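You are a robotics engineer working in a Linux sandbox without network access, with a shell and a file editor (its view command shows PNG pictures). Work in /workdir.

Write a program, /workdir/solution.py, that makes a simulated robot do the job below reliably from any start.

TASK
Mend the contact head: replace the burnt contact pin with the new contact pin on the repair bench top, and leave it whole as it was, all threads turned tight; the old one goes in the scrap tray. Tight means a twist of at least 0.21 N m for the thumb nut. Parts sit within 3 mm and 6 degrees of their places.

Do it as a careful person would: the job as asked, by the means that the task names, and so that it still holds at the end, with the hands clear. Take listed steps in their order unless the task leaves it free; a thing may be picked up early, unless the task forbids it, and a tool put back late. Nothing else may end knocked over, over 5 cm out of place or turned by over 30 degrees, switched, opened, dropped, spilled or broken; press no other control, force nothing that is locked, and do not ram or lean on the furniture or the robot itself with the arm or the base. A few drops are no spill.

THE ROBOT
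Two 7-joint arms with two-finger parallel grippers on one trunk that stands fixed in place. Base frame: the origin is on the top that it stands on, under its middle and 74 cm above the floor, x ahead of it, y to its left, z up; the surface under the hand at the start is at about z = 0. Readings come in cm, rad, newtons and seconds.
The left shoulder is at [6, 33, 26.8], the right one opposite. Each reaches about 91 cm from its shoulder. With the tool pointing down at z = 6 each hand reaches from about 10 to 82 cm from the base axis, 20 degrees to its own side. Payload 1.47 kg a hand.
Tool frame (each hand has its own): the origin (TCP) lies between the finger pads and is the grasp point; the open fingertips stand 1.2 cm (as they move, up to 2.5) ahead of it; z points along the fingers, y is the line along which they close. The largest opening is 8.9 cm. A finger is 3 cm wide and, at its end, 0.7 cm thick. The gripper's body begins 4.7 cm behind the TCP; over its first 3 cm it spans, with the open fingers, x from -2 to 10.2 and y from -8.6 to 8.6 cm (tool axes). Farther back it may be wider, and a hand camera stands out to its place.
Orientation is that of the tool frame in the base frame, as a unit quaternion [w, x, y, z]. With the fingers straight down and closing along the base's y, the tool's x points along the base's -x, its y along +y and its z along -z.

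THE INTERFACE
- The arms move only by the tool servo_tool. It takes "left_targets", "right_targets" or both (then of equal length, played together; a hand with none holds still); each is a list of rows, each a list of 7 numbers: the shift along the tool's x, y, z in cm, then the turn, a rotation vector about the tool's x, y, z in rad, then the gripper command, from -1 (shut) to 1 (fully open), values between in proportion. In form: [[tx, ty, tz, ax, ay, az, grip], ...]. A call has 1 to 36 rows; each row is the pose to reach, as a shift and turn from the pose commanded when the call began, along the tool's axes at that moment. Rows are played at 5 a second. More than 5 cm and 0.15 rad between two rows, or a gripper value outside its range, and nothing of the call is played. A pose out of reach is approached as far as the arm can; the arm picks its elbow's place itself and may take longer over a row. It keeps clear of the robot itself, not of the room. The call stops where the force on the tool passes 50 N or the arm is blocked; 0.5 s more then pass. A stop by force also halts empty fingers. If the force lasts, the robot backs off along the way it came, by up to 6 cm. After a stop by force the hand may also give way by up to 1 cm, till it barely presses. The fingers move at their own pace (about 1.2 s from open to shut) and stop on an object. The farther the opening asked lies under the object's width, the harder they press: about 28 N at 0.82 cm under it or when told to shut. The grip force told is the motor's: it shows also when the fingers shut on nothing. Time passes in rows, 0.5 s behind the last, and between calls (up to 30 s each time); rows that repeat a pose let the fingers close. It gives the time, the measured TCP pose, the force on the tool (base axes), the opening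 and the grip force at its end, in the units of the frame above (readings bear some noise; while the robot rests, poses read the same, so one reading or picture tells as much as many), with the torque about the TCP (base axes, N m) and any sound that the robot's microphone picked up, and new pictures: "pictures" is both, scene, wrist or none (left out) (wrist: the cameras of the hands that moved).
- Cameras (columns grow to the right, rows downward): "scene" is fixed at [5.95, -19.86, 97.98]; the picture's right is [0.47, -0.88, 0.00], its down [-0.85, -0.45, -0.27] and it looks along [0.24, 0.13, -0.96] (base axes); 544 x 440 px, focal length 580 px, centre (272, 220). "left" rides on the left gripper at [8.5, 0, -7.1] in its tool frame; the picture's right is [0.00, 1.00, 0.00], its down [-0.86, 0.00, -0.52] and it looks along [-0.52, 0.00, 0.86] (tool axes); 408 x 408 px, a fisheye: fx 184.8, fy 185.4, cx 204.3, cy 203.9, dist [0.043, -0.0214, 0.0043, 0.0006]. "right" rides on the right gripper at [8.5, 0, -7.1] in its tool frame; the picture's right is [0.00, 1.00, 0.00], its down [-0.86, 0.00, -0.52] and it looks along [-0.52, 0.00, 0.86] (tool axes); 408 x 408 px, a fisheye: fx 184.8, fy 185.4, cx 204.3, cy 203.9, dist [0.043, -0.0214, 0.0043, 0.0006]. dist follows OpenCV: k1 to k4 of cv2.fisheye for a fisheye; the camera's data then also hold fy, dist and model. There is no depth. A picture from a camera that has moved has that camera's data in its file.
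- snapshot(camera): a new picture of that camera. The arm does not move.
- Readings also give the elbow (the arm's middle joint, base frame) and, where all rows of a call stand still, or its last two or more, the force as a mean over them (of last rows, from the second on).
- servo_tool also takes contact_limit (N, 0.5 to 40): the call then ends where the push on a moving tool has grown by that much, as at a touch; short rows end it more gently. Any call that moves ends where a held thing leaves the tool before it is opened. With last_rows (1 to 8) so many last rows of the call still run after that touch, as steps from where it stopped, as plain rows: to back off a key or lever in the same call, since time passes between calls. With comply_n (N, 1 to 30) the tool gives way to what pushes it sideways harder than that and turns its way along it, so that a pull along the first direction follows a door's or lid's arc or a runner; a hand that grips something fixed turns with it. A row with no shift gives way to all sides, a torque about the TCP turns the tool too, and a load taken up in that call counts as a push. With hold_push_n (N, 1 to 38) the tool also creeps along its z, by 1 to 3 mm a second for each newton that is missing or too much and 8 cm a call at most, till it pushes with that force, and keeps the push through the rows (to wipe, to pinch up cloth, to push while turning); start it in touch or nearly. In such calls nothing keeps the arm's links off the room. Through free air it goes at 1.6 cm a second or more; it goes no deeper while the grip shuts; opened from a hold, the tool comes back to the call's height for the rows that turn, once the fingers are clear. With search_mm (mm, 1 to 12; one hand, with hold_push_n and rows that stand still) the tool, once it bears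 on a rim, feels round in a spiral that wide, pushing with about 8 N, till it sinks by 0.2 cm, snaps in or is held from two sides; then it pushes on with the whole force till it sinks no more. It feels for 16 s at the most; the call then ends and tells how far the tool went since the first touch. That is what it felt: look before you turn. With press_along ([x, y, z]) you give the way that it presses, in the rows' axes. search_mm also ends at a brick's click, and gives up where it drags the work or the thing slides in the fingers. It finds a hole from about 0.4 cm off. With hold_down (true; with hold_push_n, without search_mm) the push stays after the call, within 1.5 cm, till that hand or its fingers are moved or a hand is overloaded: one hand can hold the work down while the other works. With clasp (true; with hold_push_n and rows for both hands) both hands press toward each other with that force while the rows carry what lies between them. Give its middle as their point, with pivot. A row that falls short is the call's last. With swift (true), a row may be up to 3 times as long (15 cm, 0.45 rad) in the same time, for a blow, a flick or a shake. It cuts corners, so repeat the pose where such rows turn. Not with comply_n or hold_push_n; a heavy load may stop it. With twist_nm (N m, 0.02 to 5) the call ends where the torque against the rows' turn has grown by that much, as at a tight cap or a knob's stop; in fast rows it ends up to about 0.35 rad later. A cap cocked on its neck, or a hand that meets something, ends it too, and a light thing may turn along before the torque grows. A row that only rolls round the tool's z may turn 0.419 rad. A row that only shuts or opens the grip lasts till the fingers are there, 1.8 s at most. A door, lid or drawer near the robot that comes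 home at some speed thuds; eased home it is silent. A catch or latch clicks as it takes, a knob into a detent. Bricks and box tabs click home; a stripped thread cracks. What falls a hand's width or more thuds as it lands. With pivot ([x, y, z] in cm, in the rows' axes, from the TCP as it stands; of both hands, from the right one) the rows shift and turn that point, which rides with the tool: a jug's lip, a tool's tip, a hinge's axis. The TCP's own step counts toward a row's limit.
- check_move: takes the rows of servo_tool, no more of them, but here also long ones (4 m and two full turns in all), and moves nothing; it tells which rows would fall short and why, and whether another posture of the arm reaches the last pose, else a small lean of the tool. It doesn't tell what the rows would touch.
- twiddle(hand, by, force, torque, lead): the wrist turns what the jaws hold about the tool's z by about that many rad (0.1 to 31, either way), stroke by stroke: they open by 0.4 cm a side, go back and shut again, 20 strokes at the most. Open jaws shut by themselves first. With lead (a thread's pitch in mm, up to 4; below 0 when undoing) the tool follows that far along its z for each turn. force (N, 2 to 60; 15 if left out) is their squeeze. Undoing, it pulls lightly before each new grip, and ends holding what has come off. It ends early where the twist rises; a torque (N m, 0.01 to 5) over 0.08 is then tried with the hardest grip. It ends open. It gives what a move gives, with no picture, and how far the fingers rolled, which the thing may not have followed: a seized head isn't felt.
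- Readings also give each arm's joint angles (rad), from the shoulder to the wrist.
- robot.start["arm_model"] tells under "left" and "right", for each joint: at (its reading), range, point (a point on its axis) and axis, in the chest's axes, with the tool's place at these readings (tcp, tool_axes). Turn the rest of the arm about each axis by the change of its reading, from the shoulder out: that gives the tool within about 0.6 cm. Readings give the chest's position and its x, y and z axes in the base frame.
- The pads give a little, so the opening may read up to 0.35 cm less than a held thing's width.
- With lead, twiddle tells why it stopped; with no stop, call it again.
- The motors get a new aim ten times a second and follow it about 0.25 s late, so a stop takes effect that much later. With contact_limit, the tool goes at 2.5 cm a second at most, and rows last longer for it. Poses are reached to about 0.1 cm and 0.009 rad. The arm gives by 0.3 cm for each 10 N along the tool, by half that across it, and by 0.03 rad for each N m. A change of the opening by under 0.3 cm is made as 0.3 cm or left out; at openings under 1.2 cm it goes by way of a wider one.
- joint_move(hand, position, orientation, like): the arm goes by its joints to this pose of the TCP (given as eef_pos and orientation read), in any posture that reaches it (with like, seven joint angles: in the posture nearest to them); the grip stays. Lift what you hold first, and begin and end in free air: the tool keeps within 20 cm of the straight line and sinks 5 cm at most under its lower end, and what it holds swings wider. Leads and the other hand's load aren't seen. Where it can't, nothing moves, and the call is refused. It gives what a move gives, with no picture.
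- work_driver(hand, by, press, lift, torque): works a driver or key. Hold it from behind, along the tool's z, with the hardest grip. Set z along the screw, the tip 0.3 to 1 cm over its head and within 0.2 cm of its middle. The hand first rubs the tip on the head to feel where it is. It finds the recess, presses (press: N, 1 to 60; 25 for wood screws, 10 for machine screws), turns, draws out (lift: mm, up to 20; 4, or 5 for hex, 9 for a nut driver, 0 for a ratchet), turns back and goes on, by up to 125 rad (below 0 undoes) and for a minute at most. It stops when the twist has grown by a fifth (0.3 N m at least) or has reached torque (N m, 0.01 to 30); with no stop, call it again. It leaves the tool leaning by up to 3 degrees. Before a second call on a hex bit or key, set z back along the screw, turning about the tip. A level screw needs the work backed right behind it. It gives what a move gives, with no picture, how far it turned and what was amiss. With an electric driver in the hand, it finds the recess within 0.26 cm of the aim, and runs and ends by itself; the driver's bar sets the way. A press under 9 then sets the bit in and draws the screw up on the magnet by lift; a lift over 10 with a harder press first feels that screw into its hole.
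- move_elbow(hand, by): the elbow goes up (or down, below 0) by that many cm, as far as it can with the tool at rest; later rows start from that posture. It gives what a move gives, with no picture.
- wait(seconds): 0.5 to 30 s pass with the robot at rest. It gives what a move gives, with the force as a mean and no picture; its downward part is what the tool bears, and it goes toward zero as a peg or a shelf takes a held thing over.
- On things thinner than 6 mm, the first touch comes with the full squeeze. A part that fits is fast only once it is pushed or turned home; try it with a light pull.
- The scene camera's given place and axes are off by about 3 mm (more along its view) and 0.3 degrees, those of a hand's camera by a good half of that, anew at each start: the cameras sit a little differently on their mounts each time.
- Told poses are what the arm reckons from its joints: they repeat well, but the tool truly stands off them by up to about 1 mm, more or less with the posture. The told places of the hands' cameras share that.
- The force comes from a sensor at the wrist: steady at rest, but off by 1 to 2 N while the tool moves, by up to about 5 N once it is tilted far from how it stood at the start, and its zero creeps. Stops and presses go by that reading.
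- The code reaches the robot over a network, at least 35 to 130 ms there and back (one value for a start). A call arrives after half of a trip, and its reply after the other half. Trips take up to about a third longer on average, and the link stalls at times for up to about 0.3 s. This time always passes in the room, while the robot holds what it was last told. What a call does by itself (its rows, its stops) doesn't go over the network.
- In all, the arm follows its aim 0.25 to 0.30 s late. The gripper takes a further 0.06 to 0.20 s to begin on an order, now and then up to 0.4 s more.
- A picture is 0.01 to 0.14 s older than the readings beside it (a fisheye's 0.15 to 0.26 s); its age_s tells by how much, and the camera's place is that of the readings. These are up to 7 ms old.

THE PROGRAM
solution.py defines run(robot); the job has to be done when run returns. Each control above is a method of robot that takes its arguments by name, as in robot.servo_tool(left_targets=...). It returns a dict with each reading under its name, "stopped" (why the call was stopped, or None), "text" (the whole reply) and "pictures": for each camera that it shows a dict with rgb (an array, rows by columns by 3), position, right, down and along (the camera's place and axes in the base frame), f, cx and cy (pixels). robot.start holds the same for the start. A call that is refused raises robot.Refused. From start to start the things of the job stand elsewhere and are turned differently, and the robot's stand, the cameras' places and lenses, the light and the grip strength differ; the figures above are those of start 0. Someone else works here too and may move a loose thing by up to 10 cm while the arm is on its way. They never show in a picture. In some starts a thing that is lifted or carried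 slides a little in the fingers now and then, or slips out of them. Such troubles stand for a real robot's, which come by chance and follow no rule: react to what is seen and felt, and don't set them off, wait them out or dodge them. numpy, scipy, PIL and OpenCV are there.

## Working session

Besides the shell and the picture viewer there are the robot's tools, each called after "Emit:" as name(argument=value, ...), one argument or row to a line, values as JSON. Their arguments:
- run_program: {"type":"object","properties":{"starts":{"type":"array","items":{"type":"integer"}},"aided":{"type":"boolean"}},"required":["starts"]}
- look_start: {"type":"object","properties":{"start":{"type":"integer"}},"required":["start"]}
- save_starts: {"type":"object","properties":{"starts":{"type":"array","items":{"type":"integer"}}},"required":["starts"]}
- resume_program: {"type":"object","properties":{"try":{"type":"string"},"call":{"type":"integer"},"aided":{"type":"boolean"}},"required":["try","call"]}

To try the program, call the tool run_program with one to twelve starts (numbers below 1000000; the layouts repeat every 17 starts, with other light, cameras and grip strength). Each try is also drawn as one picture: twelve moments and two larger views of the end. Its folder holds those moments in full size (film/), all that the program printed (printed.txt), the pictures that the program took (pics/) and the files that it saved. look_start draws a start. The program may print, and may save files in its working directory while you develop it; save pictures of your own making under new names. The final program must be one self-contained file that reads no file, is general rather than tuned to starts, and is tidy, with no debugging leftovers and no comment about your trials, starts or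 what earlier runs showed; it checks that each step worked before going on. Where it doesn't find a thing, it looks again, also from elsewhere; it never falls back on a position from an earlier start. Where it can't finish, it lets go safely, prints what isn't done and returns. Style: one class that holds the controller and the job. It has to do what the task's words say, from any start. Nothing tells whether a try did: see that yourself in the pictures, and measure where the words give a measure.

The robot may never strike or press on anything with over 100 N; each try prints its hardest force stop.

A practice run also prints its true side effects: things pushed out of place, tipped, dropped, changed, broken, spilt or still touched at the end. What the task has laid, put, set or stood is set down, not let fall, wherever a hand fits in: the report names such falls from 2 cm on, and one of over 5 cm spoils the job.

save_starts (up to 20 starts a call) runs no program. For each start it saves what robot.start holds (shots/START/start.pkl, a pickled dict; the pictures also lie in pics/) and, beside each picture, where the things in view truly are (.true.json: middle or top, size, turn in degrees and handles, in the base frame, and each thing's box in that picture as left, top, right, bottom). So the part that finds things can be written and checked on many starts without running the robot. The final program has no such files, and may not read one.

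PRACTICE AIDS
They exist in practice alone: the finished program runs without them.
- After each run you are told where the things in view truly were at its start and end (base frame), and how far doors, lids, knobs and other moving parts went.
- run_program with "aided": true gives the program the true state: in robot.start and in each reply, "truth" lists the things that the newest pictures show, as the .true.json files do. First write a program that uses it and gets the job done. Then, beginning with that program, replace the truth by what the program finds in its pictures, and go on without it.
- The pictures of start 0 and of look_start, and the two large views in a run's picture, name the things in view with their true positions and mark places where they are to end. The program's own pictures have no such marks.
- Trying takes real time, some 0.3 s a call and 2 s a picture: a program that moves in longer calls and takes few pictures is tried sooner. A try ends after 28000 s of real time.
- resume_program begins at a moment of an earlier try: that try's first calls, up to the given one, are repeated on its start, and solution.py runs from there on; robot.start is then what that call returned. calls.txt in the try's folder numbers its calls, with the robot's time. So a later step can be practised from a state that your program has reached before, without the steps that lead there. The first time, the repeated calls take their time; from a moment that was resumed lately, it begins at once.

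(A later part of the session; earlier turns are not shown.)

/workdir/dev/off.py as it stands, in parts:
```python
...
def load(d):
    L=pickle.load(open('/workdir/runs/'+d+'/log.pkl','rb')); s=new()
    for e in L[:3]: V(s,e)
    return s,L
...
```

```bash
cd /workdir; tail -90 runs/032_start13/trace.txt | cut -c1-210; grep -n "park clamp" -A25 runs/032_start13/trace.txt | cut -c1-210 | head -60
```

```text
      #467 667 servo 22 [20.29, -14.21, 17.07] F [0.0, 0.0, 0.6] Tz 0.0 gap 4.72 0.1 J5-7 0.0 1.0 -2.37 
      #468 668 servo 1 [20.27, -14.22, 16.94] F [0.0, -0.1, 0.9] Tz 0.01 gap 4.72 0.0 J5-7 0.0 1.0 -2.37 
        #470 PIC 51
           TRUE guide bar [19.2, -21.2, 0.5] -76.0 0 [0.0, 1.0]
      #471 check_move : (row 7: the arm would meet the other arm; short by 0.5 cm and 0.122 rad; no clear posture reaches the last pose from here; it does with the to
      #472 check_move : (row 7: the arm would meet the other arm; short by 0.5 cm and 0.122 rad; no clear posture reaches the last pose from here; it does with the to
      #473 check_move : (row 7: the arm would meet the other arm; short by 0.5 cm and 0.122 rad; no clear posture reaches the last pose from here; it does with the to
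      #474 check_move : (row 7: the arm would meet the other arm; short by 0.5 cm and 0.122 rad; no clear posture reaches the last pose from here; it does with the to
      #475 check_move : (row 10: the arm would meet the other arm; short by 1.0 cm and 0.14 rad; no clear posture reaches the last pose from here; it does with the to
      #476 check_move : (row 8: the arm would meet the other arm; short by 0.4 cm and 0.035 rad; no clear posture reaches the last pose from here; it does with the to
      #477 check_move : (row 6: the arm would meet the other arm; short by 1.2 cm and 0.122 rad; no clear posture reaches the last pose from here; it does with the to
      #478 check_move : (row 11: the arm would meet the other arm; short by 0.1 cm and 0.07 rad; no clear posture reaches the last pose from here; it does with the to
      #479 check_move : (row 10: the arm would meet the other arm; short by 1.1 cm and 0.07 rad; no clear posture reaches the last pose from here; it does with the to
      #480 check_move : (row 9: the arm would meet the other arm; short by 0.0 cm and 0.087 rad; another posture of the arm reaches the last pose)
      #481 check_move : (row 9: the arm would meet the other arm; short by 0.0 cm and 0.087 rad; another posture of the arm reaches the last pose)
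      #482 check_move : (row 9: the arm would meet the other arm; short by 0.0 cm and 0.087 rad; another posture of the arm reaches the last pose)
      #483 check_move : (row 9: the arm would meet the other arm; short by 0.0 cm and 0.087 rad; another posture of the arm reaches the last pose)
      #485 check_move : (row 9: the arm would meet the other arm; short by 0.0 cm and 0.087 rad; another posture of the arm reaches the last pose)
      #486 check_move : (row 9: the arm would meet the other arm; short by 0.0 cm and 0.087 rad; another posture of the arm reaches the last pose)
      #487 check_move : (row 9: the arm would meet the other arm; short by 0.0 cm and 0.087 rad; another posture of the arm reaches the last pose)
      #488 check_move : (row 9: the arm would meet the other arm; short by 0.0 cm and 0.087 rad; another posture of the arm reaches the last pose)
      #490 675 servo 14 [20.19, -14.19, 17.01] F [0.2, -0.2, 0.5] Tz 0.0 gap 4.72 0.0 J5-7 0.1 1.0 -0.84 
      #491 676 servo 1 [20.22, -14.19, 17.01] F [0.3, -0.2, 0.3] Tz 0.01 gap 4.72 0.0 J5-7 0.1 1.0 -0.84 
        #493 PIC 52
      #496 681 servo 14 [18.92, -20.52, 17.0] F [0.0, 0.0, 0.6] Tz 0.01 gap 4.72 0.0 J5-7 0.2 1.0 0.69 
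      #497 681 servo 1 [18.93, -20.5, 17.01] F [-0.2, 0.1, 0.6] Tz 0.01 gap 4.72 0.0 J5-7 0.2 1.0 0.69 
        #499 PIC 53
      #502 686 servo 14 [18.91, -20.42, 16.96] F [0.2, 0.1, 0.4] Tz 0.0 gap 4.72 0.1 J5-7 0.3 1.1 2.15 
      #503 687 servo 1 [18.92, -20.42, 16.97] F [0.2, 0.1, 0.4] Tz 0.01 gap 4.72 0.0 J5-7 0.3 1.1 2.14 
        #505 PIC 54
        located [19.09 -21.15 -0.05|yaw 103.7 tilt 0.0]
  > reach_round guide bar
      grasp [0. 0. 0.] heading -76 cost 0.8 True awk 0.3
    #508 702 servo 21 [19.13, -21.11, 14.49] F [0.4, -0.1, 0.5] Tz 0.01 gap 4.72 0.1 J5-7 0.1 1.0 -0.09 
    #509 703 servo 1 [19.11, -21.14, 14.48] F [0.2, -0.1, 0.5] Tz 0.0 gap 4.72 0.1 J5-7 0.1 1.0 -0.09 
      #511 PIC 55
      fit guide bar [19.12 -21.16 -0.00|yaw 103.6 tilt 0.0] 0.86
    #512 709 servo 20 [19.12, -21.21, 4.61] F [0.1, 0.3, 0.3] Tz 0.01 gap 4.72 0.1 J5-7 0.2 0.8 -0.14 
      #514 PIC 56
      fit guide bar [19.10 -21.16 0.01|yaw 103.7 tilt 0.0] 0.85
    #515 711 servo 1 [19.11, -21.19, 4.29] F [-0.1, 0.2, 0.5] Tz 0.01 gap 4.72 0.1 J5-7 0.2 0.7 -0.14 
    #516 712 servo 3 [19.11, -21.18, 3.25] F [0.2, 0.0, 0.5] Tz 0.01 gap 4.72 0.0 J5-7 0.2 0.7 -0.14 
    #517 713 servo 4 [19.11, -21.14, 2.57] F [0.1, 0.0, 0.5] Tz 0.01 gap 4.72 0.1 J5-7 0.2 0.7 -0.15 
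  #518 715 servo 3 [19.12, -21.19, 2.67] F [-0.1, 0.5, 2.8] Tz 0.01 gap 3.41 25.3 J5-7 0.2 0.7 -0.15 
  > draw_off guide bar
    #519 717 servo 5 [19.07, -21.11, 4.08] F [0.0, -0.1, -0.7] Tz 0.0 gap 3.41 24.9 J5-7 0.2 0.7 -0.15 
    #520 718 servo 5 [19.1, -21.12, 14.69] F [0.2, 0.2, -0.5] Tz 0.01 gap 3.41 25.7 J5-7 0.2 1.0 -0.10 
  > refit guide bar
    > insert guide bar
      #523 722 servo 13 [20.65, 13.99, 14.58] F [0.1, 0.0, -0.6] Tz 0.0 gap 3.41 24.9 J5-7 -0.3 1.0 -0.37 
      #524 723 servo 1 [20.7, 13.98, 14.65] F [0.1, -0.1, -0.7] Tz -0.01 gap 3.41 25.6 J5-7 -0.4 1.0 -0.36 
        #526 PIC 57
           TRUE guide bar [20.8, 13.9, 12.0] -90.0 0 [11.5, 12.5]
        fit head [20.76 14.03 0.01|yaw 90.1 tilt 0.0] 0.86
      #527 725 servo 1 [20.72, 13.98, 14.65] F [0.1, -0.2, -0.8] Tz 0.0 gap 3.41 25.6 J5-7 -0.4 1.0 -0.37 
      > line_up guide bar
          #529 PIC 58
          grip [-0.06 -0.02 3.26|yaw -179.9 tilt 0.1]
          fit head [20.75 14.04 0.00|yaw 90.1 tilt 0.0] 0.90
        #530 727 servo 4 [20.73, 14.03, 13.15] F [0.1, -0.3, -0.4] Tz 0.01 gap 3.41 25.5 J5-7 -0.4 1.0 -0.36 
          #532 PIC 59
             TRUE guide bar [20.8, 14.0, 10.5] -90.0 0 [9.9, 11.1]
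          grip [-0.05 -0.00 3.25|yaw -179.9 tilt 0.0]
          fit head [20.74 14.04 0.00|yaw 90.0 tilt 0.0] 0.88
        #533 730 servo 1 [20.72, 14.05, 13.11] F [0.2, -0.2, -0.4] Tz 0.01 gap 3.41 25.6 J5-7 -0.4 1.0 -0.38 
          #535 PIC 60
          grip [-0.05 -0.02 3.26|yaw -179.8 tilt 0.1]
          fit head [20.75 14.03 0.00|yaw 90.1 tilt 0.0] 0.87
        #536 732 servo 1 [20.73, 14.03, 13.19] F [0.1, -0.4, -0.4] Tz 0.0 gap 3.41 25.6 J5-7 -0.4 1.0 -0.36 
          #538 PIC 61
          grip [-0.07 -0.01 3.28|yaw -179.8 tilt 0.2]
          fit head [20.76 14.06 -0.01|yaw 90.0 tilt 0.0] 0.89
      #539 740 servo 32 [20.74, 14.04, 8.8] F [0.0, -0.1, -0.4] Tz 0.01 gap 3.41 25.3 J5-7 -0.4 0.8 -0.37  row 31 (left hand): changed by as much as was asked
      #540 741 servo 3 [20.74, 14.03, 8.79] F [0.1, -0.2, 0.6] Tz 0.0 gap 4.72 0.0 J5-7 -0.4 0.8 -0.37 
    #541 742 servo 3 [20.8, 13.98, 14.51] F [0.1, -0.5, 0.4] Tz 0.0 gap 4.72 0.1 J5-7 -0.3 1.0 -0.38 
    #543 743 servo 2 [20.77, 13.98, 14.97] F [0.1, 0.0, 0.5] Tz 0.0 gap 4.72 0.1 J5-7 -0.4 1.1 -0.50 
      #545 PIC 62
         TRUE guide bar [20.8, 13.9, 6.1] -90.0 0 [5.6, 6.6]
    #548 748 servo 15 [20.8, 13.99, 14.96] F [-0.1, -0.2, 0.6] Tz 0.01 gap 4.72 0.1 J5-7 -0.1 1.0 0.85 
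    #549 749 servo 1 [20.8, 13.99, 14.97] F [0.0, -0.1, 0.6] Tz 0.01 gap 4.72 0.0 J5-7 -0.1 1.0 0.85 
      #551 PIC 63
      fit head [20.76 14.04 -0.00|yaw 90.0 tilt 0.0] 0.90
        fit guide bar [20.77 14.01 5.61|yaw 90.4 tilt 0.0] 0.81
      seated guide bar True like 0.72
> carry clamp bar
  > reach_round clamp bar
      !! the arm cannot get to the clamp bar
> withdraw
  #552 752 servo 3 [20.8, 13.99, 15.04] F [0.0, 0.0, 0.4] Tz 0.01 gap 6.04 0.0 J5-7 -0.1 1.0 0.85 
  #553 753 servo 2 [20.74, 14.06, 20.06] F [0.0, 0.0, 0.9] Tz -0.01 gap 6.04 0.0 J5-7 -0.1 1.2 0.86 
177:  > park clamp bar
178-    #153 277 servo 11 [37.21, -11.43, 14.61] F [0.0, 0.1, -0.3] Tz 0.01 gap 2.6 24.8 J5-7 -0.3 1.0 1.81 
179-    #154 281 servo 21 [37.19, -11.44, 4.17] F [-0.2, -0.2, -0.6] Tz 0.02 gap 2.6 24.7 J5-7 -0.5 0.8 1.90 
180-    #155 285 servo 16 [37.16, -11.48, 2.7] F [0.2, -0.4, 0.7] Tz 0.03 gap 2.6 24.4 J5-7 -0.5 0.7 1.91  row 13 (left hand): changed by as much as was asked
181-    #156 286 servo 3 [37.16, -11.48, 2.7] F [-0.1, -0.2, 0.5] Tz 0.01 gap 3.93 0.1 J5-7 -0.5 0.7 1.91 
182-    #157 287 servo 2 [37.23, -11.41, 7.26] F [-0.2, -0.1, 0.8] Tz 0.0 gap 3.93 0.0 J5-7 -0.4 0.8 1.86 
183-      #159 PIC 12
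184-         TRUE clamp bar [37.3, -11.5, 0.4] -145.0 0 [0.0, 0.8]
185-      fit clamp bar [37.16 -11.51 0.01|yaw 35.1 tilt 0.0] 0.91
186-> carry guide bar
187-  > reach_round guide bar
188-      grasp [0. 0. 0.] heading -90 cost 0.8 True awk 0.7
189-    #162 293 servo 21 [20.74, 14.1, 14.44] F [-0.3, -0.6, 0.5] Tz 0.01 gap 4.91 0.0 J5-7 0.3 1.0 -0.94 
190-    #163 294 servo 1 [20.67, 14.09, 14.43] F [-0.3, -0.4, 0.4] Tz 0.01 gap 4.91 0.1 J5-7 0.3 1.0 -0.93 
191-      #165 PIC 13
192-      fit head [20.75 14.03 -0.00|yaw 90.0 tilt 0.0] 0.91
193-    #166 296 servo 1 [20.8, 14.09, 14.17] F [-0.4, -0.1, 0.3] Tz 0.01 gap 4.91 0.1 J5-7 0.3 1.0 -0.94 
194-    #167 299 servo 11 [20.78, 14.04, 8.81] F [0.1, 0.0, 0.4] Tz 0.01 gap 4.91 0.2 J5-7 0.4 0.8 -0.94 
195-    #168 300 servo 4 [20.75, 14.06, 8.22] F [-0.2, -0.2, 0.5] Tz 0.02 gap 4.91 0.0 J5-7 0.4 0.7 -0.94 
196-  #169 302 servo 3 [20.75, 14.07, 8.22] F [-0.1, 0.0, 0.6] Tz 0.01 gap 3.41 24.9 J5-7 0.4 0.7 -0.94 
197-  > draw_off guide bar
198-    #170 306 servo 15 [20.75, 14.06, 12.61] F [0.1, -0.1, -0.6] Tz 0.0 gap 3.41 25.7 J5-7 0.4 1.0 -0.93 
199-    #171 307 servo 1 [20.76, 14.07, 14.68] F [-0.4, -0.4, -1.0] Tz 0.0 gap 3.41 25.4 J5-7 0.3 1.0 -0.93 
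200-  > park guide bar
201-    #174 311 servo 12 [20.61, -18.96, 14.6] F [-0.3, -0.2, -0.9] Tz 0.01 gap 3.41 25.1 J5-7 -0.4 1.0 0.78 
202-    #175 315 servo 21 [20.69, -18.93, 4.19] F [-0.5, -0.3, -0.6] Tz 0.01 gap 3.41 25.6 J5-7 -0.5 0.8 0.88 
```

View /workdir/runs/032_start13/film.png

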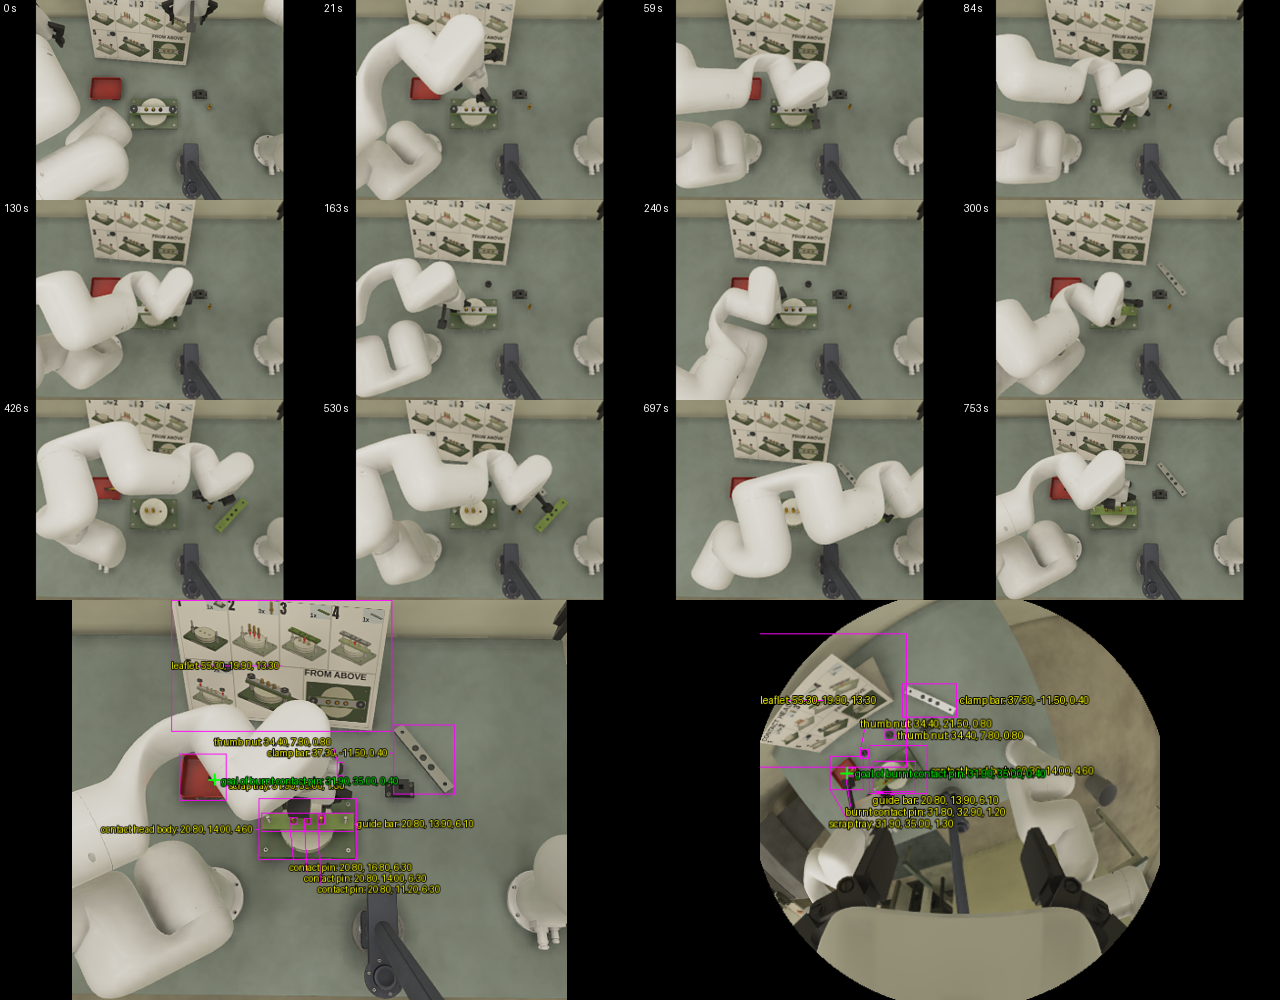

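```bash
cd /workdir; python3 - <<'E'
import pickle,numpy as np
L=pickle.load(open('runs/032_start13/log.pkl','rb'))
last=None
for i,e in enumerate(L):
    for n,p,s,seat in e['things']:
        if n=='clamp bar':
            if last is None or np.abs(p-last).max()>1e-6:
                print(i,e['call'],e['tag'],p[:3,3].round(2),p[2,:3].round(3),s)
            last=p
E
grep -n "clamp bar\|located\|> seek\|> carry\|> park\|grasp " runs/032_start13/trace.txt | cut -c1-160 | sed -n 10,90p
```

```text
7 52 reach_round/look [20.74 14.05  6.6 ] [0. 0. 1.] True
8 91 park/look [20.75 14.03  6.63] [0. 0. 1.] True
10 138 park/look [20.76 14.03  6.6 ] [0. 0. 1.] True
12 159 park/look [ 37.16 -11.48   0.  ] [0. 0. 1.] False
13 165 reach_round/look [ 3.716e+01 -1.151e+01  1.000e-02] [0. 0. 1.] False
38 353 reach_round/look [ 37.22 -11.46  -0.13] [0. 0. 1.] False
165:      grasp [0. 0. 0.] heading 90 cost 1.2 True awk 1.0
174:  > draw_off clamp bar
177:  > park clamp bar
184:         TRUE clamp bar [37.3, -11.5, 0.4] -145.0 0 [0.0, 0.8]
185:      fit clamp bar [37.16 -11.51 0.01|yaw 35.1 tilt 0.0] 0.91
186:> carry guide bar
188:      grasp [0. 0. 0.] heading -90 cost 0.8 True awk 0.7
200:  > park guide bar
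209:> carry burnt pin
211:      grasp [0. 0. 0.] heading -90 cost 0.0 True awk 0.5
229:  > seek burnt pin
246:      located [30.21 28.59 3.14|yaw -96.2 tilt 114.6]
248:      grasp [ 0.49 -0.75  0.  ] heading 84 cost 1.7 False awk 1.4
282:> carry new pin
284:      grasp [0. 0. 0.] heading 22 cost 0.0 True awk 0.1
309:  > seek new pin
325:      located [23.69 2.11 2.72|yaw 177.3 tilt 92.1]
327:      grasp [-0.49  1.    0.  ] heading 62 cost 2.7 False awk 1.5
343:  > park new pin
350:    > seek new pin
368:        fit clamp bar [37.22 -11.46 -0.13|yaw 35.3 tilt 0.0] 0.78
370:        located [21.38 -5.09 -0.00|yaw 10.5 tilt 0.0]
372:      grasp [0. 0. 0.] heading 68 cost 0.0 True awk 0.1
421:> carry guide bar
423:      grasp [0. 0. 0.] heading -44 cost 0.8 True awk 0.2
442:      grasp [0. 0. 4.] heading -44 cost 3.3 False awk 0.1
458:      grasp [0. 0. 4.] heading -44 cost 3.3 False awk 0.1
473:  > park guide bar
479:    > seek guide bar
527:        located [19.09 -21.15 -0.05|yaw 103.7 tilt 0.0]
529:      grasp [0. 0. 0.] heading -76 cost 0.8 True awk 0.3
581:> carry clamp bar
582:  > reach_round clamp bar
583:      !! the arm cannot get to the clamp bar
```

```bash
cd /workdir; grep -n "leaflet\|^> \|  > \|!!\|changed by\|INJ" runs/032_start113/trace.txt | cut -c1-190 | tail -40; sed -n 421,480p runs/032_start13/trace.txt | cut -c1-190
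```

```text
98:  > park nut
101:    #89 152 servo 16 [36.27, -28.29, 2.76] F [0.3, 0.5, 0.2] Tz 0.01 gap 2.97 27.7 J5-7 -0.1 0.4 -2.05  row 13 (right hand): changed by as much as was asked
107:> carry nut
108:  > unscrew nut
109:    > reach_round nut
154:  > draw_off nut
157:  > park nut
160:    #136 260 servo 17 [34.61, -37.11, 2.65] F [0.4, -0.1, -0.3] Tz 0.0 gap 2.97 27.0 J5-7 -0.2 0.4 -1.95  row 14 (right hand): changed by as much as was asked
166:> carry clamp bar
167:  > reach_round clamp bar
177:  > draw_off clamp bar
180:  > park clamp bar
183:    #157 292 servo 16 [42.93, -36.55, 2.63] F [0.2, 0.2, -0.2] Tz -0.01 gap 2.6 27.3 J5-7 0.1 0.4 -1.64  row 13 (right hand): changed by as much as was asked
189:> carry guide bar
190:  > reach_round guide bar
200:  > draw_off guide bar
203:  > park guide bar
206:    #178 329 servo 16 [30.88, -47.13, 2.64] F [1.1, 0.0, -0.9] Tz 0.01 gap 3.4 25.4 J5-7 -0.0 0.4 0.53  row 13 (right hand): changed by as much as was asked
212:> carry burnt pin
213:  > reach_round burnt pin
223:  > draw_off burnt pin
226:  > scrap burnt pin
227:       INJECTED DROP burnt pin
229:    !! the burnt pin slipped out of the fingers
232:  > seek burnt pin
249:         TRUE leaflet [44.3, 0.1, 13.3] 0 0 [0.0, 26.5]
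256:  > reach_round burnt pin
269:  > draw_off burnt pin
272:  > scrap burnt pin
318:    #289 440 servo 28 [11.94, 11.81, 3.13] F [0.6, 0.7, 0.7] Tz 0.01 gap 1.73 28.2 J5-7 -0.0 0.5 -0.89  row 25 (right hand): changed by as much as was asked
325:> carry new pin
326:  > reach_round new pin
342:  > draw_off new pin
345:  > refit new pin
346:    > insert new pin
347:         INJECTED DROP new pin
349:      !! the new pin slipped out of the fingers
352:  > seek new pin
493:    !! the new pin is nowhere to be seen
494:> withdraw
> carry guide bar
  > reach_round guide bar
      grasp [0. 0. 0.] heading -44 cost 0.8 True awk 0.2
    #395 611 servo 11 [20.74, -18.93, 14.34] F [-0.1, 0.2, 0.5] Tz 0.01 gap 4.88 0.0 J5-7 0.2 1.0 0.38 
    #396 612 servo 1 [20.72, -18.91, 14.36] F [-0.1, 0.1, 0.5] Tz 0.0 gap 4.88 0.1 J5-7 0.2 1.0 0.38 
      #398 PIC 46
      fit guide bar [20.68 -18.89 0.00|yaw 135.5 tilt 0.0] 0.81
    #399 618 servo 20 [20.82, -18.92, 4.59] F [-0.3, 0.2, 0.5] Tz 0.02 gap 4.88 0.0 J5-7 0.3 0.7 0.32 
      #401 PIC 47
         TRUE guide bar [13.6, -17.2, 0.5] -44.0 0 [0.0, 1.0]
      fit guide bar [22.51 -21.00 -0.00|yaw 134.8 tilt 0.0] 0.01
      fit guide bar [12.78 -16.44 0.01|yaw 135.9 tilt 0.0] 0.64
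      #402 check_move : (row 6: the arm would meet the other arm; short by 3.0 cm and 0.0 rad; another posture of the arm reaches the last pose)
      #403 check_move : (row 6: the arm would meet the other arm; short by 3.0 cm and 0.0 rad; another posture of the arm reaches the last pose)
      #404 check_move : (row 6: the arm would meet the other arm; short by 3.0 cm and 0.0 rad; another posture of the arm reaches the last pose)
      #405 check_move : (row 6: the arm would meet the other arm; short by 3.0 cm and 0.0 rad; another posture of the arm reaches the last pose)
      #406 check_move : (row 7: the arm would meet the other arm; short by 2.2 cm and 0.017 rad; another posture of the arm reaches the last pose)
      #407 check_move : (row 7: the arm would meet the other arm; short by 1.4 cm and 0.0 rad; another posture of the arm reaches the last pose)
      #408 check_move : (row 5: the arm would meet the other arm; short by 2.4 cm and 0.017 rad; another posture of the arm reaches the last pose)
      #409 check_move : (row 12: the arm would meet the other arm; short by 0.6 cm and 0.122 rad; another posture of the arm reaches the last pose)
      #410 check_move : (row 9: the arm would meet the other arm; short by 2.3 cm and 0.017 rad; another posture of the arm reaches the last pose)
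      grasp [0. 0. 4.] heading -44 cost 3.3 False awk 0.1
    #413 623 servo 9 [9.9, -13.65, 14.4] F [0.1, 0.2, 0.5] Tz 0.01 gap 4.88 0.0 J5-7 0.1 0.9 0.68 
    #414 624 servo 1 [9.93, -13.66, 14.39] F [0.0, 0.2, 0.5] Tz 0.0 gap 4.88 0.1 J5-7 0.1 0.9 0.68 
      #416 PIC 48
      fit guide bar [12.71 -16.25 0.00|yaw 135.7 tilt 0.0] 0.59
      fit guide bar [13.56 -17.07 -0.01|yaw 135.7 tilt 0.0] 0.85
      fit guide bar [15.52 -18.98 0.01|yaw 135.8 tilt 0.0] 0.56
      fit guide bar [11.54 -15.10 0.01|yaw 135.7 tilt 0.0] 0.56
      #417 check_move : (row 6: the arm would meet the other arm; short by 1.3 cm and 0.035 rad; another posture of the arm reaches the last pose)
      #418 check_move : (row 2: the arm would meet the other arm; short by 2.3 cm and 0.035 rad; another posture of the arm reaches the last pose)
      #419 check_move : (row 16: the arm would meet the other arm; short by 0.7 cm and 0.122 rad; another posture of the arm reaches the last pose)
      #420 check_move : (row 21: the arm would meet the other arm; short by 0.6 cm and 0.14 rad; another posture of the arm reaches the last pose)
      #421 check_move : (row 4: the arm would meet the other arm; short by 1.2 cm and 0.035 rad; another posture of the arm reaches the last pose)
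      #422 check_move : (row 24: the arm would meet the other arm; short by 1.2 cm and 0.122 rad; another posture of the arm reaches the last pose)
      #423 check_move : (row 18: the arm would meet the other arm; short by 1.3 cm and 0.14 rad; another posture of the arm reaches the last pose)
      #424 check_move : (row 3: the arm would meet the other arm; short by 0.7 cm and 0.07 rad; another posture of the arm reaches the last pose)
      grasp [0. 0. 4.] heading -44 cost 3.3 False awk 0.1
    #427 630 servo 11 [10.95, -14.31, 14.47] F [0.4, 0.0, 0.3] Tz 0.0 gap 4.88 0.1 J5-7 0.1 0.9 0.65 
    #428 631 servo 1 [10.99, -14.32, 14.47] F [0.3, 0.0, 0.3] Tz 0.01 gap 4.88 0.0 J5-7 0.1 0.9 0.65 
      #430 PIC 49
      fit guide bar [13.55 -17.06 -0.00|yaw 135.8 tilt 0.0] 0.88
    #431 637 servo 20 [10.89, -14.25, 4.61] F [0.0, -0.2, 0.5] Tz 0.01 gap 4.88 0.1 J5-7 0.2 0.6 0.54 
      #433 PIC 50
      fit guide bar [13.47 -17.05 -0.03|yaw 135.8 tilt 0.0] 0.92
    #434 639 servo 1 [10.66, -14.26, 4.39] F [0.1, -0.4, 0.5] Tz 0.01 gap 4.88 0.1 J5-7 0.2 0.6 0.55 
    #435 640 servo 3 [10.71, -14.28, 3.16] F [0.2, 0.0, 0.4] Tz 0.01 gap 4.88 0.0 J5-7 0.2 0.6 0.53 
    #436 641 servo 3 [10.7, -14.27, 2.61] F [-0.1, 0.2, 0.6] Tz 0.01 gap 4.88 0.0 J5-7 0.3 0.6 0.52 
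  #437 643 servo 3 [10.7, -14.26, 2.61] F [0.1, 0.3, 1.1] Tz 0.0 gap 3.41 28.8 J5-7 0.2 0.6 0.52 
  > draw_off guide bar
    #438 644 servo 5 [10.61, -14.28, 4.07] F [0.0, 0.0, -0.3] Tz 0.0 gap 3.41 27.6 J5-7 0.2 0.6 0.54 
    #439 646 servo 5 [10.7, -14.26, 14.13] F [0.2, 0.0, -0.7] Tz 0.01 gap 3.41 27.7 J5-7 0.1 0.9 0.65 
  > park guide bar
    #443 650 servo 8 [18.21, -17.3, 14.21] F [0.1, 0.3, -0.7] Tz 0.01 gap 3.41 27.9 J5-7 0.1 0.9 -0.10 
    #444 655 servo 21 [18.18, -17.22, 4.01] F [0.1, 0.0, -0.7] Tz 0.01 gap 3.41 27.9 J5-7 0.3 0.7 -0.18 
    #445 658 servo 16 [18.16, -17.27, 2.61] F [0.0, 0.3, 1.4] Tz 0.02 gap 3.41 27.8 J5-7 0.3 0.6 -0.19  row 12 (left hand): changed by as much as was asked
    #446 659 servo 3 [18.16, -17.27, 2.61] F [0.1, 0.0, 0.3] Tz 0.01 gap 4.72 0.1 J5-7 0.3 0.6 -0.19 
    #447 660 servo 2 [18.21, -17.22, 7.52] F [0.2, -0.5, 0.6] Tz 0.01 gap 4.72 0.0 J5-7 0.2 0.7 -0.15 
    > seek guide bar
      #448 check_move : (row 9: the arm would meet the other arm; short by 0.2 cm and 0.175 rad; another posture of the arm reaches the last pose)
```

```bash
cd /workdir; sed -n 226,256p runs/032_start113/trace.txt | cut -c1-190; grep -n "leaflet" runs/032_start113/trace.txt; cat dev/maps.py | head -40; python3 dev/maps.py 032_start113
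```

```text
  > scrap burnt pin
       INJECTED DROP burnt pin
    #197 356 servo 20 [14.96, 8.01, 18.23] F [0.7, 0.5, 0.2] Tz 0.0 gap 2.21 0.1 J5-7 0.6 1.1 1.92 the held thing left the tool ('heard', 'thud')
    !! the burnt pin slipped out of the fingers
  #198 357 servo 3 [14.97, 8.01, 18.23] F [0.6, 0.4, 0.0] Tz 0.0 gap 2.69 0.0 J5-7 0.6 1.1 1.92 
  #199 358 servo 1 [14.98, 7.96, 18.74] F [0.5, 0.5, 0.0] Tz -0.01 gap 2.69 0.0 J5-7 0.6 1.1 1.92 
  > seek burnt pin
    #202 361 servo 5 [17.55, 1.49, 16.97] F [0.1, 0.3, 0.0] Tz 0.0 gap 2.69 0.0 J5-7 0.6 1.1 1.83 
    #203 362 servo 1 [17.55, 1.49, 16.97] F [0.3, 0.3, 0.0] Tz 0.0 gap 2.69 0.1 J5-7 0.6 1.1 1.83 
      #205 PIC 16
         TRUE burnt contact pin [25.9, 18.6, 0.8] 0 95 [-0.6, 2.2]
    #208 370 servo 27 [17.48, 1.46, 16.96] F [0.9, 0.5, -0.5] Tz 0.0 gap 2.69 0.0 J5-7 0.1 0.9 -0.89 
    #209 370 servo 1 [17.48, 1.46, 16.97] F [0.9, 0.5, -0.3] Tz 0.0 gap 2.69 0.0 J5-7 0.1 0.9 -0.89 
      #211 PIC 17
    #214 376 servo 14 [17.5, 1.44, 16.96] F [0.5, 0.3, -0.5] Tz 0.0 gap 2.69 0.1 J5-7 0.1 0.9 -2.40 
    #215 377 servo 1 [17.61, 1.45, 17.08] F [0.5, 0.4, -0.5] Tz 0.0 gap 2.69 0.0 J5-7 0.1 0.9 -2.40 
      #217 PIC 18
      fit tray [12.06 11.71 0.00|yaw 135.4 tilt 0.0] 0.69
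      fit tray [12.06 11.71 0.00|yaw 135.4 tilt 0.0] 0.69
      located [25.50 21.28 1.02|yaw 100.3 tilt 94.3]
    #220 387 servo 8 [24.68, 18.83, 16.98] F [0.1, 0.4, -0.2] Tz -0.02 gap 2.69 0.0 J5-7 -0.1 1.0 -2.31 
    #221 388 servo 1 [24.66, 18.8, 16.96] F [0.4, 0.3, -0.1] Tz 0.0 gap 2.69 0.0 J5-7 -0.1 1.0 -2.31 
      #223 PIC 19
         TRUE leaflet [44.3, 0.1, 13.3] 0 0 [0.0, 26.5]
    #226 393 servo 14 [24.56, 18.69, 16.96] F [0.7, 0.4, -0.3] Tz 0.0 gap 2.69 0.0 J5-7 0.0 1.0 -0.81 
    #227 394 servo 1 [24.57, 18.74, 16.97] F [0.5, 0.4, -0.8] Tz 0.01 gap 2.69 0.0 J5-7 0.0 1.0 -0.81 
      #229 PIC 20
      fit tray [11.98 11.81 0.00|yaw 135.3 tilt 0.0] 0.61
      fit tray [11.98 11.81 0.00|yaw 135.3 tilt 0.0] 0.61
      located [25.38 21.35 1.02|yaw 101.0 tilt 94.3]
  > reach_round burnt pin
21:       TRUE leaflet [43.6, 0.0, 13.3] 0 0 [0.0, 26.5]
249:         TRUE leaflet [44.3, 0.1, 13.3] 0 0 [0.0, 26.5]
exec(open('/workdir/dev/off.py').read())
def mapim(d,i=None,k=2.2,ways=()):
    s,L=load(d); s.bench_map=SimpleNamespace(**pickle.load(open('/workdir/runs/'+d+'/map.pkl','rb'))); m=s.bench_map
    if i is None: i=[j for j,e in enumerate(L) if 'park' in e['tag']][-1]
    state(s,L,i)
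    im=np.full((*m.low.shape,3),200,np.uint8); im[m.low<=0]=(150,110,110); im[m.tall<=0]=(70,70,70)
    im=cv2.resize(im,None,fx=k,fy=k,interpolation=cv2.INTER_NEAREST)
    px=lambda p:(((np.array(p)[...,:2]-m.corner)/CELL+.5)*k).round().astype(np.int32)
    for t in s.things: cv2.polylines(im,[cv2.convexHull(px(placed(t.pose,OUTLINES[t.name])))],True,(0,0,255),1)
    for x in L[1]['truth']+L[0]['truth']:
        if x['name']=='leaflet':
            c=placed(frame(*x['centre'][:2],yaw=np.radians(x['yaw'])),[(a*x['size'][0]/2,b*x['size'][1]/2,0) for a,b in((1,1),(1,-1),(-1,-1),(-1,1))]); cv2.polylines(im,[px(c)],True,(255,0,0),1)
    for p in ((0,0),(6,33),(6,-33)): cv2.circle(im,tuple(px(p)),4,(0,160,0),-1)
    for w in ways: cv2.polylines(im,[px(w)],False,(255,255,0),1)
    a=px((-15,-55)); b=px((70,50)); im=im[a[1]:b[1],a[0]:b[0]][::-1].copy(); cv2.putText(im,d,(5,18),0,.6,(255,255,0),1); return im
if __name__=='__main__': sheet([mapim(d) for d in sys.argv[1:]],min(3,len(sys.argv)-1))
```

View /workdir/runs/032_start113/film.png

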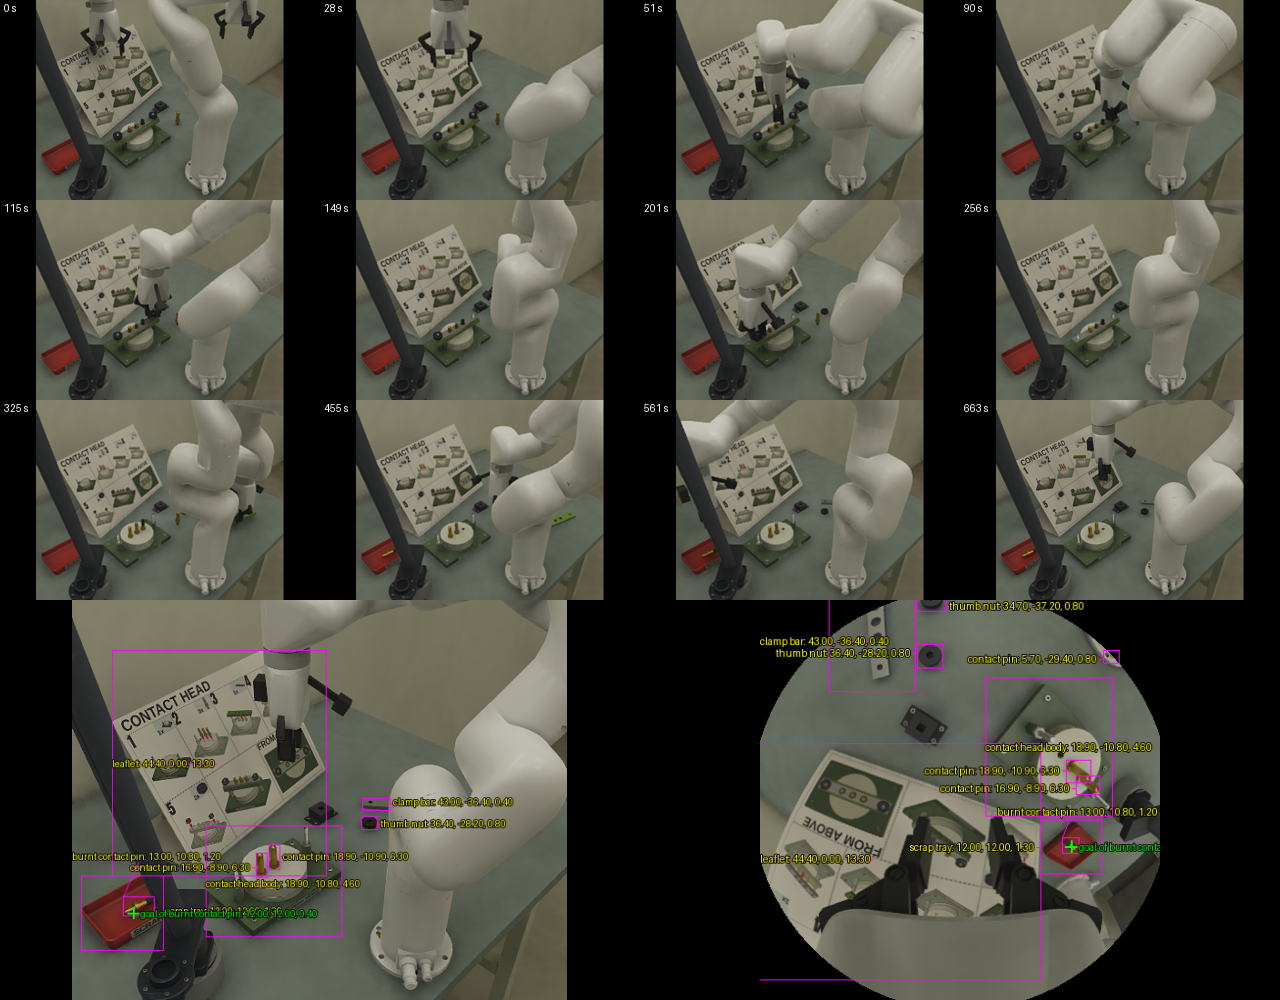

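```bash
cd /workdir; awk '/> carry burnt pin/{f=1} /> carry new pin/{f=0} f' runs/032_start11/trace.txt | cut -c1-200
```

```text
> carry burnt pin
  > reach_round burnt pin
      grasp [0. 0. 0.] heading 135 cost 0.0 True awk 0.5
    #183 326 servo 25 [20.93, -12.76, 14.58] F [0.3, -0.5, 0.3] Tz -0.02 gap 2.72 0.0 J5-7 0.1 1.0 -1.46 
    #184 327 servo 1 [20.85, -12.76, 14.6] F [-0.2, -0.4, 0.1] Tz -0.03 gap 2.72 0.1 J5-7 0.1 1.0 -1.45 
      #186 PIC 15
      fit head [18.86 -10.81 0.00|yaw 135.0 tilt 0.0] 0.93
    #187 329 servo 1 [20.86, -12.83, 14.24] F [0.2, -0.4, 0.1] Tz -0.01 gap 2.72 0.0 J5-7 0.1 0.9 -1.46 
    #188 332 servo 10 [20.91, -12.75, 9.56] F [-0.3, -0.3, 0.0] Tz -0.02 gap 2.72 0.1 J5-7 0.1 0.7 -1.46 
    #189 333 servo 3 [20.91, -12.74, 8.98] F [0.1, -0.3, 0.2] Tz -0.02 gap 2.72 0.1 J5-7 0.1 0.7 -1.46 
  #190 335 servo 3 [20.9, -12.74, 8.97] F [0.2, -0.4, 0.2] Tz -0.02 gap 1.19 22.9 J5-7 0.1 0.7 -1.45 
  > draw_off burnt pin
    #191 340 servo 23 [20.87, -12.78, 15.83] F [0.1, -0.3, -0.6] Tz -0.03 gap 1.19 22.6 J5-7 0.0 1.0 -1.45 
    #192 341 servo 1 [20.84, -12.79, 17.78] F [0.2, -0.5, -0.6] Tz -0.02 gap 1.19 23.2 J5-7 0.0 1.1 -1.45 
  > scrap burnt pin
       INJECTED DROP burnt pin
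    #195 344 servo 10 [11.86, 11.93, 18.21] F [-0.2, -0.4, 0.0] Tz -0.02 gap 2.21 0.0 J5-7 0.0 1.0 -1.31 the held thing left the tool ('heard', 'thud')
    !! the burnt pin slipped out of the fingers
  #196 345 servo 3 [11.89, 11.92, 18.22] F [-0.1, -0.4, 0.0] Tz -0.02 gap 2.69 0.1 J5-7 0.0 1.0 -1.31 
  #197 346 servo 1 [11.91, 11.92, 18.78] F [-0.1, -0.6, -0.3] Tz -0.03 gap 2.69 0.1 J5-7 0.0 1.0 -1.31 
  > seek burnt pin
    #200 349 servo 10 [14.7, 5.55, 17.01] F [0.0, -0.4, 0.0] Tz -0.02 gap 2.69 0.0 J5-7 0.1 0.9 -2.40 
    #201 350 servo 1 [14.69, 5.57, 17.0] F [-0.1, -0.4, -0.1] Tz -0.02 gap 2.69 0.1 J5-7 0.1 0.9 -2.40 
      #203 PIC 16
         TRUE burnt contact pin [12.0, 15.3, 1.2] 0 95 [-0.2, 2.7]
    #206 354 servo 14 [14.72, 5.54, 16.98] F [-0.3, -0.1, 0.2] Tz -0.02 gap 2.69 0.0 J5-7 0.1 0.9 -0.88 
    #207 355 servo 1 [14.72, 5.54, 16.98] F [-0.2, -0.2, 0.2] Tz -0.02 gap 2.69 0.0 J5-7 0.1 0.9 -0.88 
      #209 PIC 17
    #212 360 servo 15 [14.66, 5.62, 17.04] F [0.1, -0.5, 0.0] Tz -0.02 gap 2.69 0.0 J5-7 0.1 0.9 0.69 
    #213 361 servo 1 [14.72, 5.59, 17.0] F [0.0, -0.4, -0.3] Tz -0.01 gap 2.69 0.0 J5-7 0.1 0.9 0.68 
      #215 PIC 18
    #218 366 servo 14 [14.69, 5.54, 17.03] F [0.3, -0.4, 0.1] Tz -0.02 gap 2.69 0.0 J5-7 0.2 0.9 2.23 
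    #219 367 servo 1 [14.67, 5.58, 17.04] F [0.3, -0.3, 0.3] Tz -0.02 gap 2.69 0.1 J5-7 0.2 0.9 2.23 
      #221 PIC 19
      fit tray [11.81 12.02 0.00|yaw 134.8 tilt 0.0] 0.64
      fit tray [11.81 12.02 0.00|yaw 134.8 tilt 0.0] 0.63
      located [12.61 12.43 1.52|yaw -70.5 tilt 95.7]
  > reach_round burnt pin
      #222 check_move t: (row 23: the arm would meet the other arm; short by 0.2 cm and 0.14 rad; another posture of the arm reaches the last pose)
      #223 check_move t: (row 26: the arm would meet the other arm; short by 0.2 cm and 0.105 rad; another posture of the arm reaches the last pose)
      #224 check_move t: (row 22: the arm would meet the other arm; short by 0.1 cm and 0.087 rad; another posture of the arm reaches the last pose)
      #225 check_move t: (row 26: the arm would meet the other arm; short by 0.1 cm and 0.122 rad; another posture of the arm reaches the last pose)
      #226 check_move t: (row 5: the arm would meet the other arm; short by 3.6 cm and 0.017 rad; another posture of the arm reaches the last pose)
      #227 check_move t: (row 24: the arm would meet the other arm; short by 0.7 cm and 0.14 rad; another posture of the arm reaches the last pose)
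      #228 check_move t: (row 20: the arm would meet the other arm; short by 0.5 cm and 0.14 rad; another posture of the arm reaches the last pose)
      #229 check_move t: (row 19: the arm would meet the other arm; short by 0.1 cm and 0.122 rad; another posture of the arm reaches the last pose)
      grasp [ 0.  -1.  -2.5] heading -75 cost 2.3 False awk 2.9
    #232 379 servo 5 [12.35, 13.43, 14.43] F [-0.1, -0.5, 0.2] Tz -0.02 gap 2.69 0.0 J5-7 -0.1 0.9 2.83 
    #233 379 servo 1 [12.36, 13.4, 14.43] F [0.0, -0.5, 0.2] Tz -0.03 gap 2.69 0.1 J5-7 -0.1 0.9 2.83 
      #235 PIC 20
      fit burnt pin [12.66 12.47 1.52|yaw -70.1 tilt 95.7] 0.66
    #236 385 servo 18 [12.38, 13.36, 5.89] F [0.0, -0.6, -0.1] Tz -0.02 gap 2.69 0.0 J5-7 -0.3 0.7 2.97 
      #238 PIC 21
      fit burnt pin [12.59 12.42 1.53|yaw -71.1 tilt 95.7] 0.62
    #239 387 servo 1 [12.37, 13.34, 5.58] F [0.0, -0.3, 0.1] Tz -0.02 gap 2.69 0.1 J5-7 -0.3 0.6 3.00 
    #240 388 servo 4 [12.33, 13.37, 3.8] F [-0.3, -0.5, -0.1] Tz -0.03 gap 2.69 0.0 J5-7 -0.3 0.6 3.01 
    #241 390 servo 3 [12.34, 13.42, 3.26] F [0.0, -0.2, -0.2] Tz -0.02 gap 2.69 0.1 J5-7 -0.3 0.6 2.99 
  #242 392 servo 3 [12.33, 13.41, 3.24] F [0.0, -0.4, -0.2] Tz -0.02 gap 1.77 27.8 J5-7 -0.3 0.6 2.99 
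  > draw_off burnt pin
    #243 393 servo 5 [12.42, 13.36, 4.77] F [0.2, -0.4, -0.5] Tz -0.03 gap 1.77 27.6 J5-7 -0.3 0.6 2.96 
    #244 395 servo 5 [12.34, 13.39, 14.82] F [0.2, -0.4, -1.0] Tz -0.03 gap 1.77 27.5 J5-7 -0.1 0.9 2.81 
  > scrap burnt pin
    #247 396 servo 4 [11.82, 12.03, 15.22] F [0.0, 0.0, -0.4] Tz -0.03 gap 1.77 27.8 J5-7 -0.0 0.9 2.66 
    #248 397 servo 1 [11.8, 12.06, 15.32] F [-0.3, 0.1, -0.8] Tz -0.02 gap 1.77 27.9 J5-7 -0.0 0.9 2.65 
      #250 PIC 22
         TRUE burnt contact pin [11.1, 13.9, 13.2] 0 96 [11.8, 14.7]
      fit tray [11.75 11.93 0.00|yaw 135.3 tilt 0.0] 0.64
      fit tray [11.75 11.93 0.00|yaw 135.3 tilt 0.0] 0.64
    #251 402 servo 15 [11.81, 12.01, 8.31] F [0.2, -0.1, -0.5] Tz -0.02 gap 1.77 28.0 J5-7 -0.2 0.7 2.76 
      #253 PIC 23
         TRUE burnt contact pin [11.1, 13.9, 6.2] 0 95 [4.8, 7.7]
      fit tray [11.71 11.93 0.00|yaw 135.2 tilt 0.0] 0.61
      fit tray [11.71 11.93 0.00|yaw 135.2 tilt 0.0] 0.61
    #254 405 servo 4 [11.71, 11.92, 6.5] F [-0.6, -0.1, -0.1] Tz -0.02 gap 1.77 27.9 J5-7 -0.2 0.6 2.79 
    #255 410 servo 28 [11.73, 12.0, 3.23] F [0.1, -0.2, 0.5] Tz -0.02 gap 1.77 28.0 J5-7 -0.3 0.6 2.85  row 24 (right hand): changed by as much as was asked
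    #256 412 servo 3 [11.73, 12.0, 3.23] F [-0.3, -0.1, 0.0] Tz -0.03 gap 2.55 0.1 J5-7 -0.3 0.6 2.86 
    #257 414 servo 5 [11.72, 11.96, 14.46] F [0.0, 0.0, -0.1] Tz -0.03 gap 2.55 0.1 J5-7 -0.1 0.8 2.67 
      #259 PIC 24
         TRUE burnt contact pin [11.1, 13.9, 1.2] 0 95 [-0.2, 2.6]
         TRUE scrap tray [11.8, 12.1, 1.3] 0 0 [0.0, 2.5]
      fit tray [11.72 11.99 0.00|yaw 135.1 tilt 0.0] 0.59
      fit tray [11.72 11.99 0.00|yaw 135.1 tilt 0.0] 0.60
```

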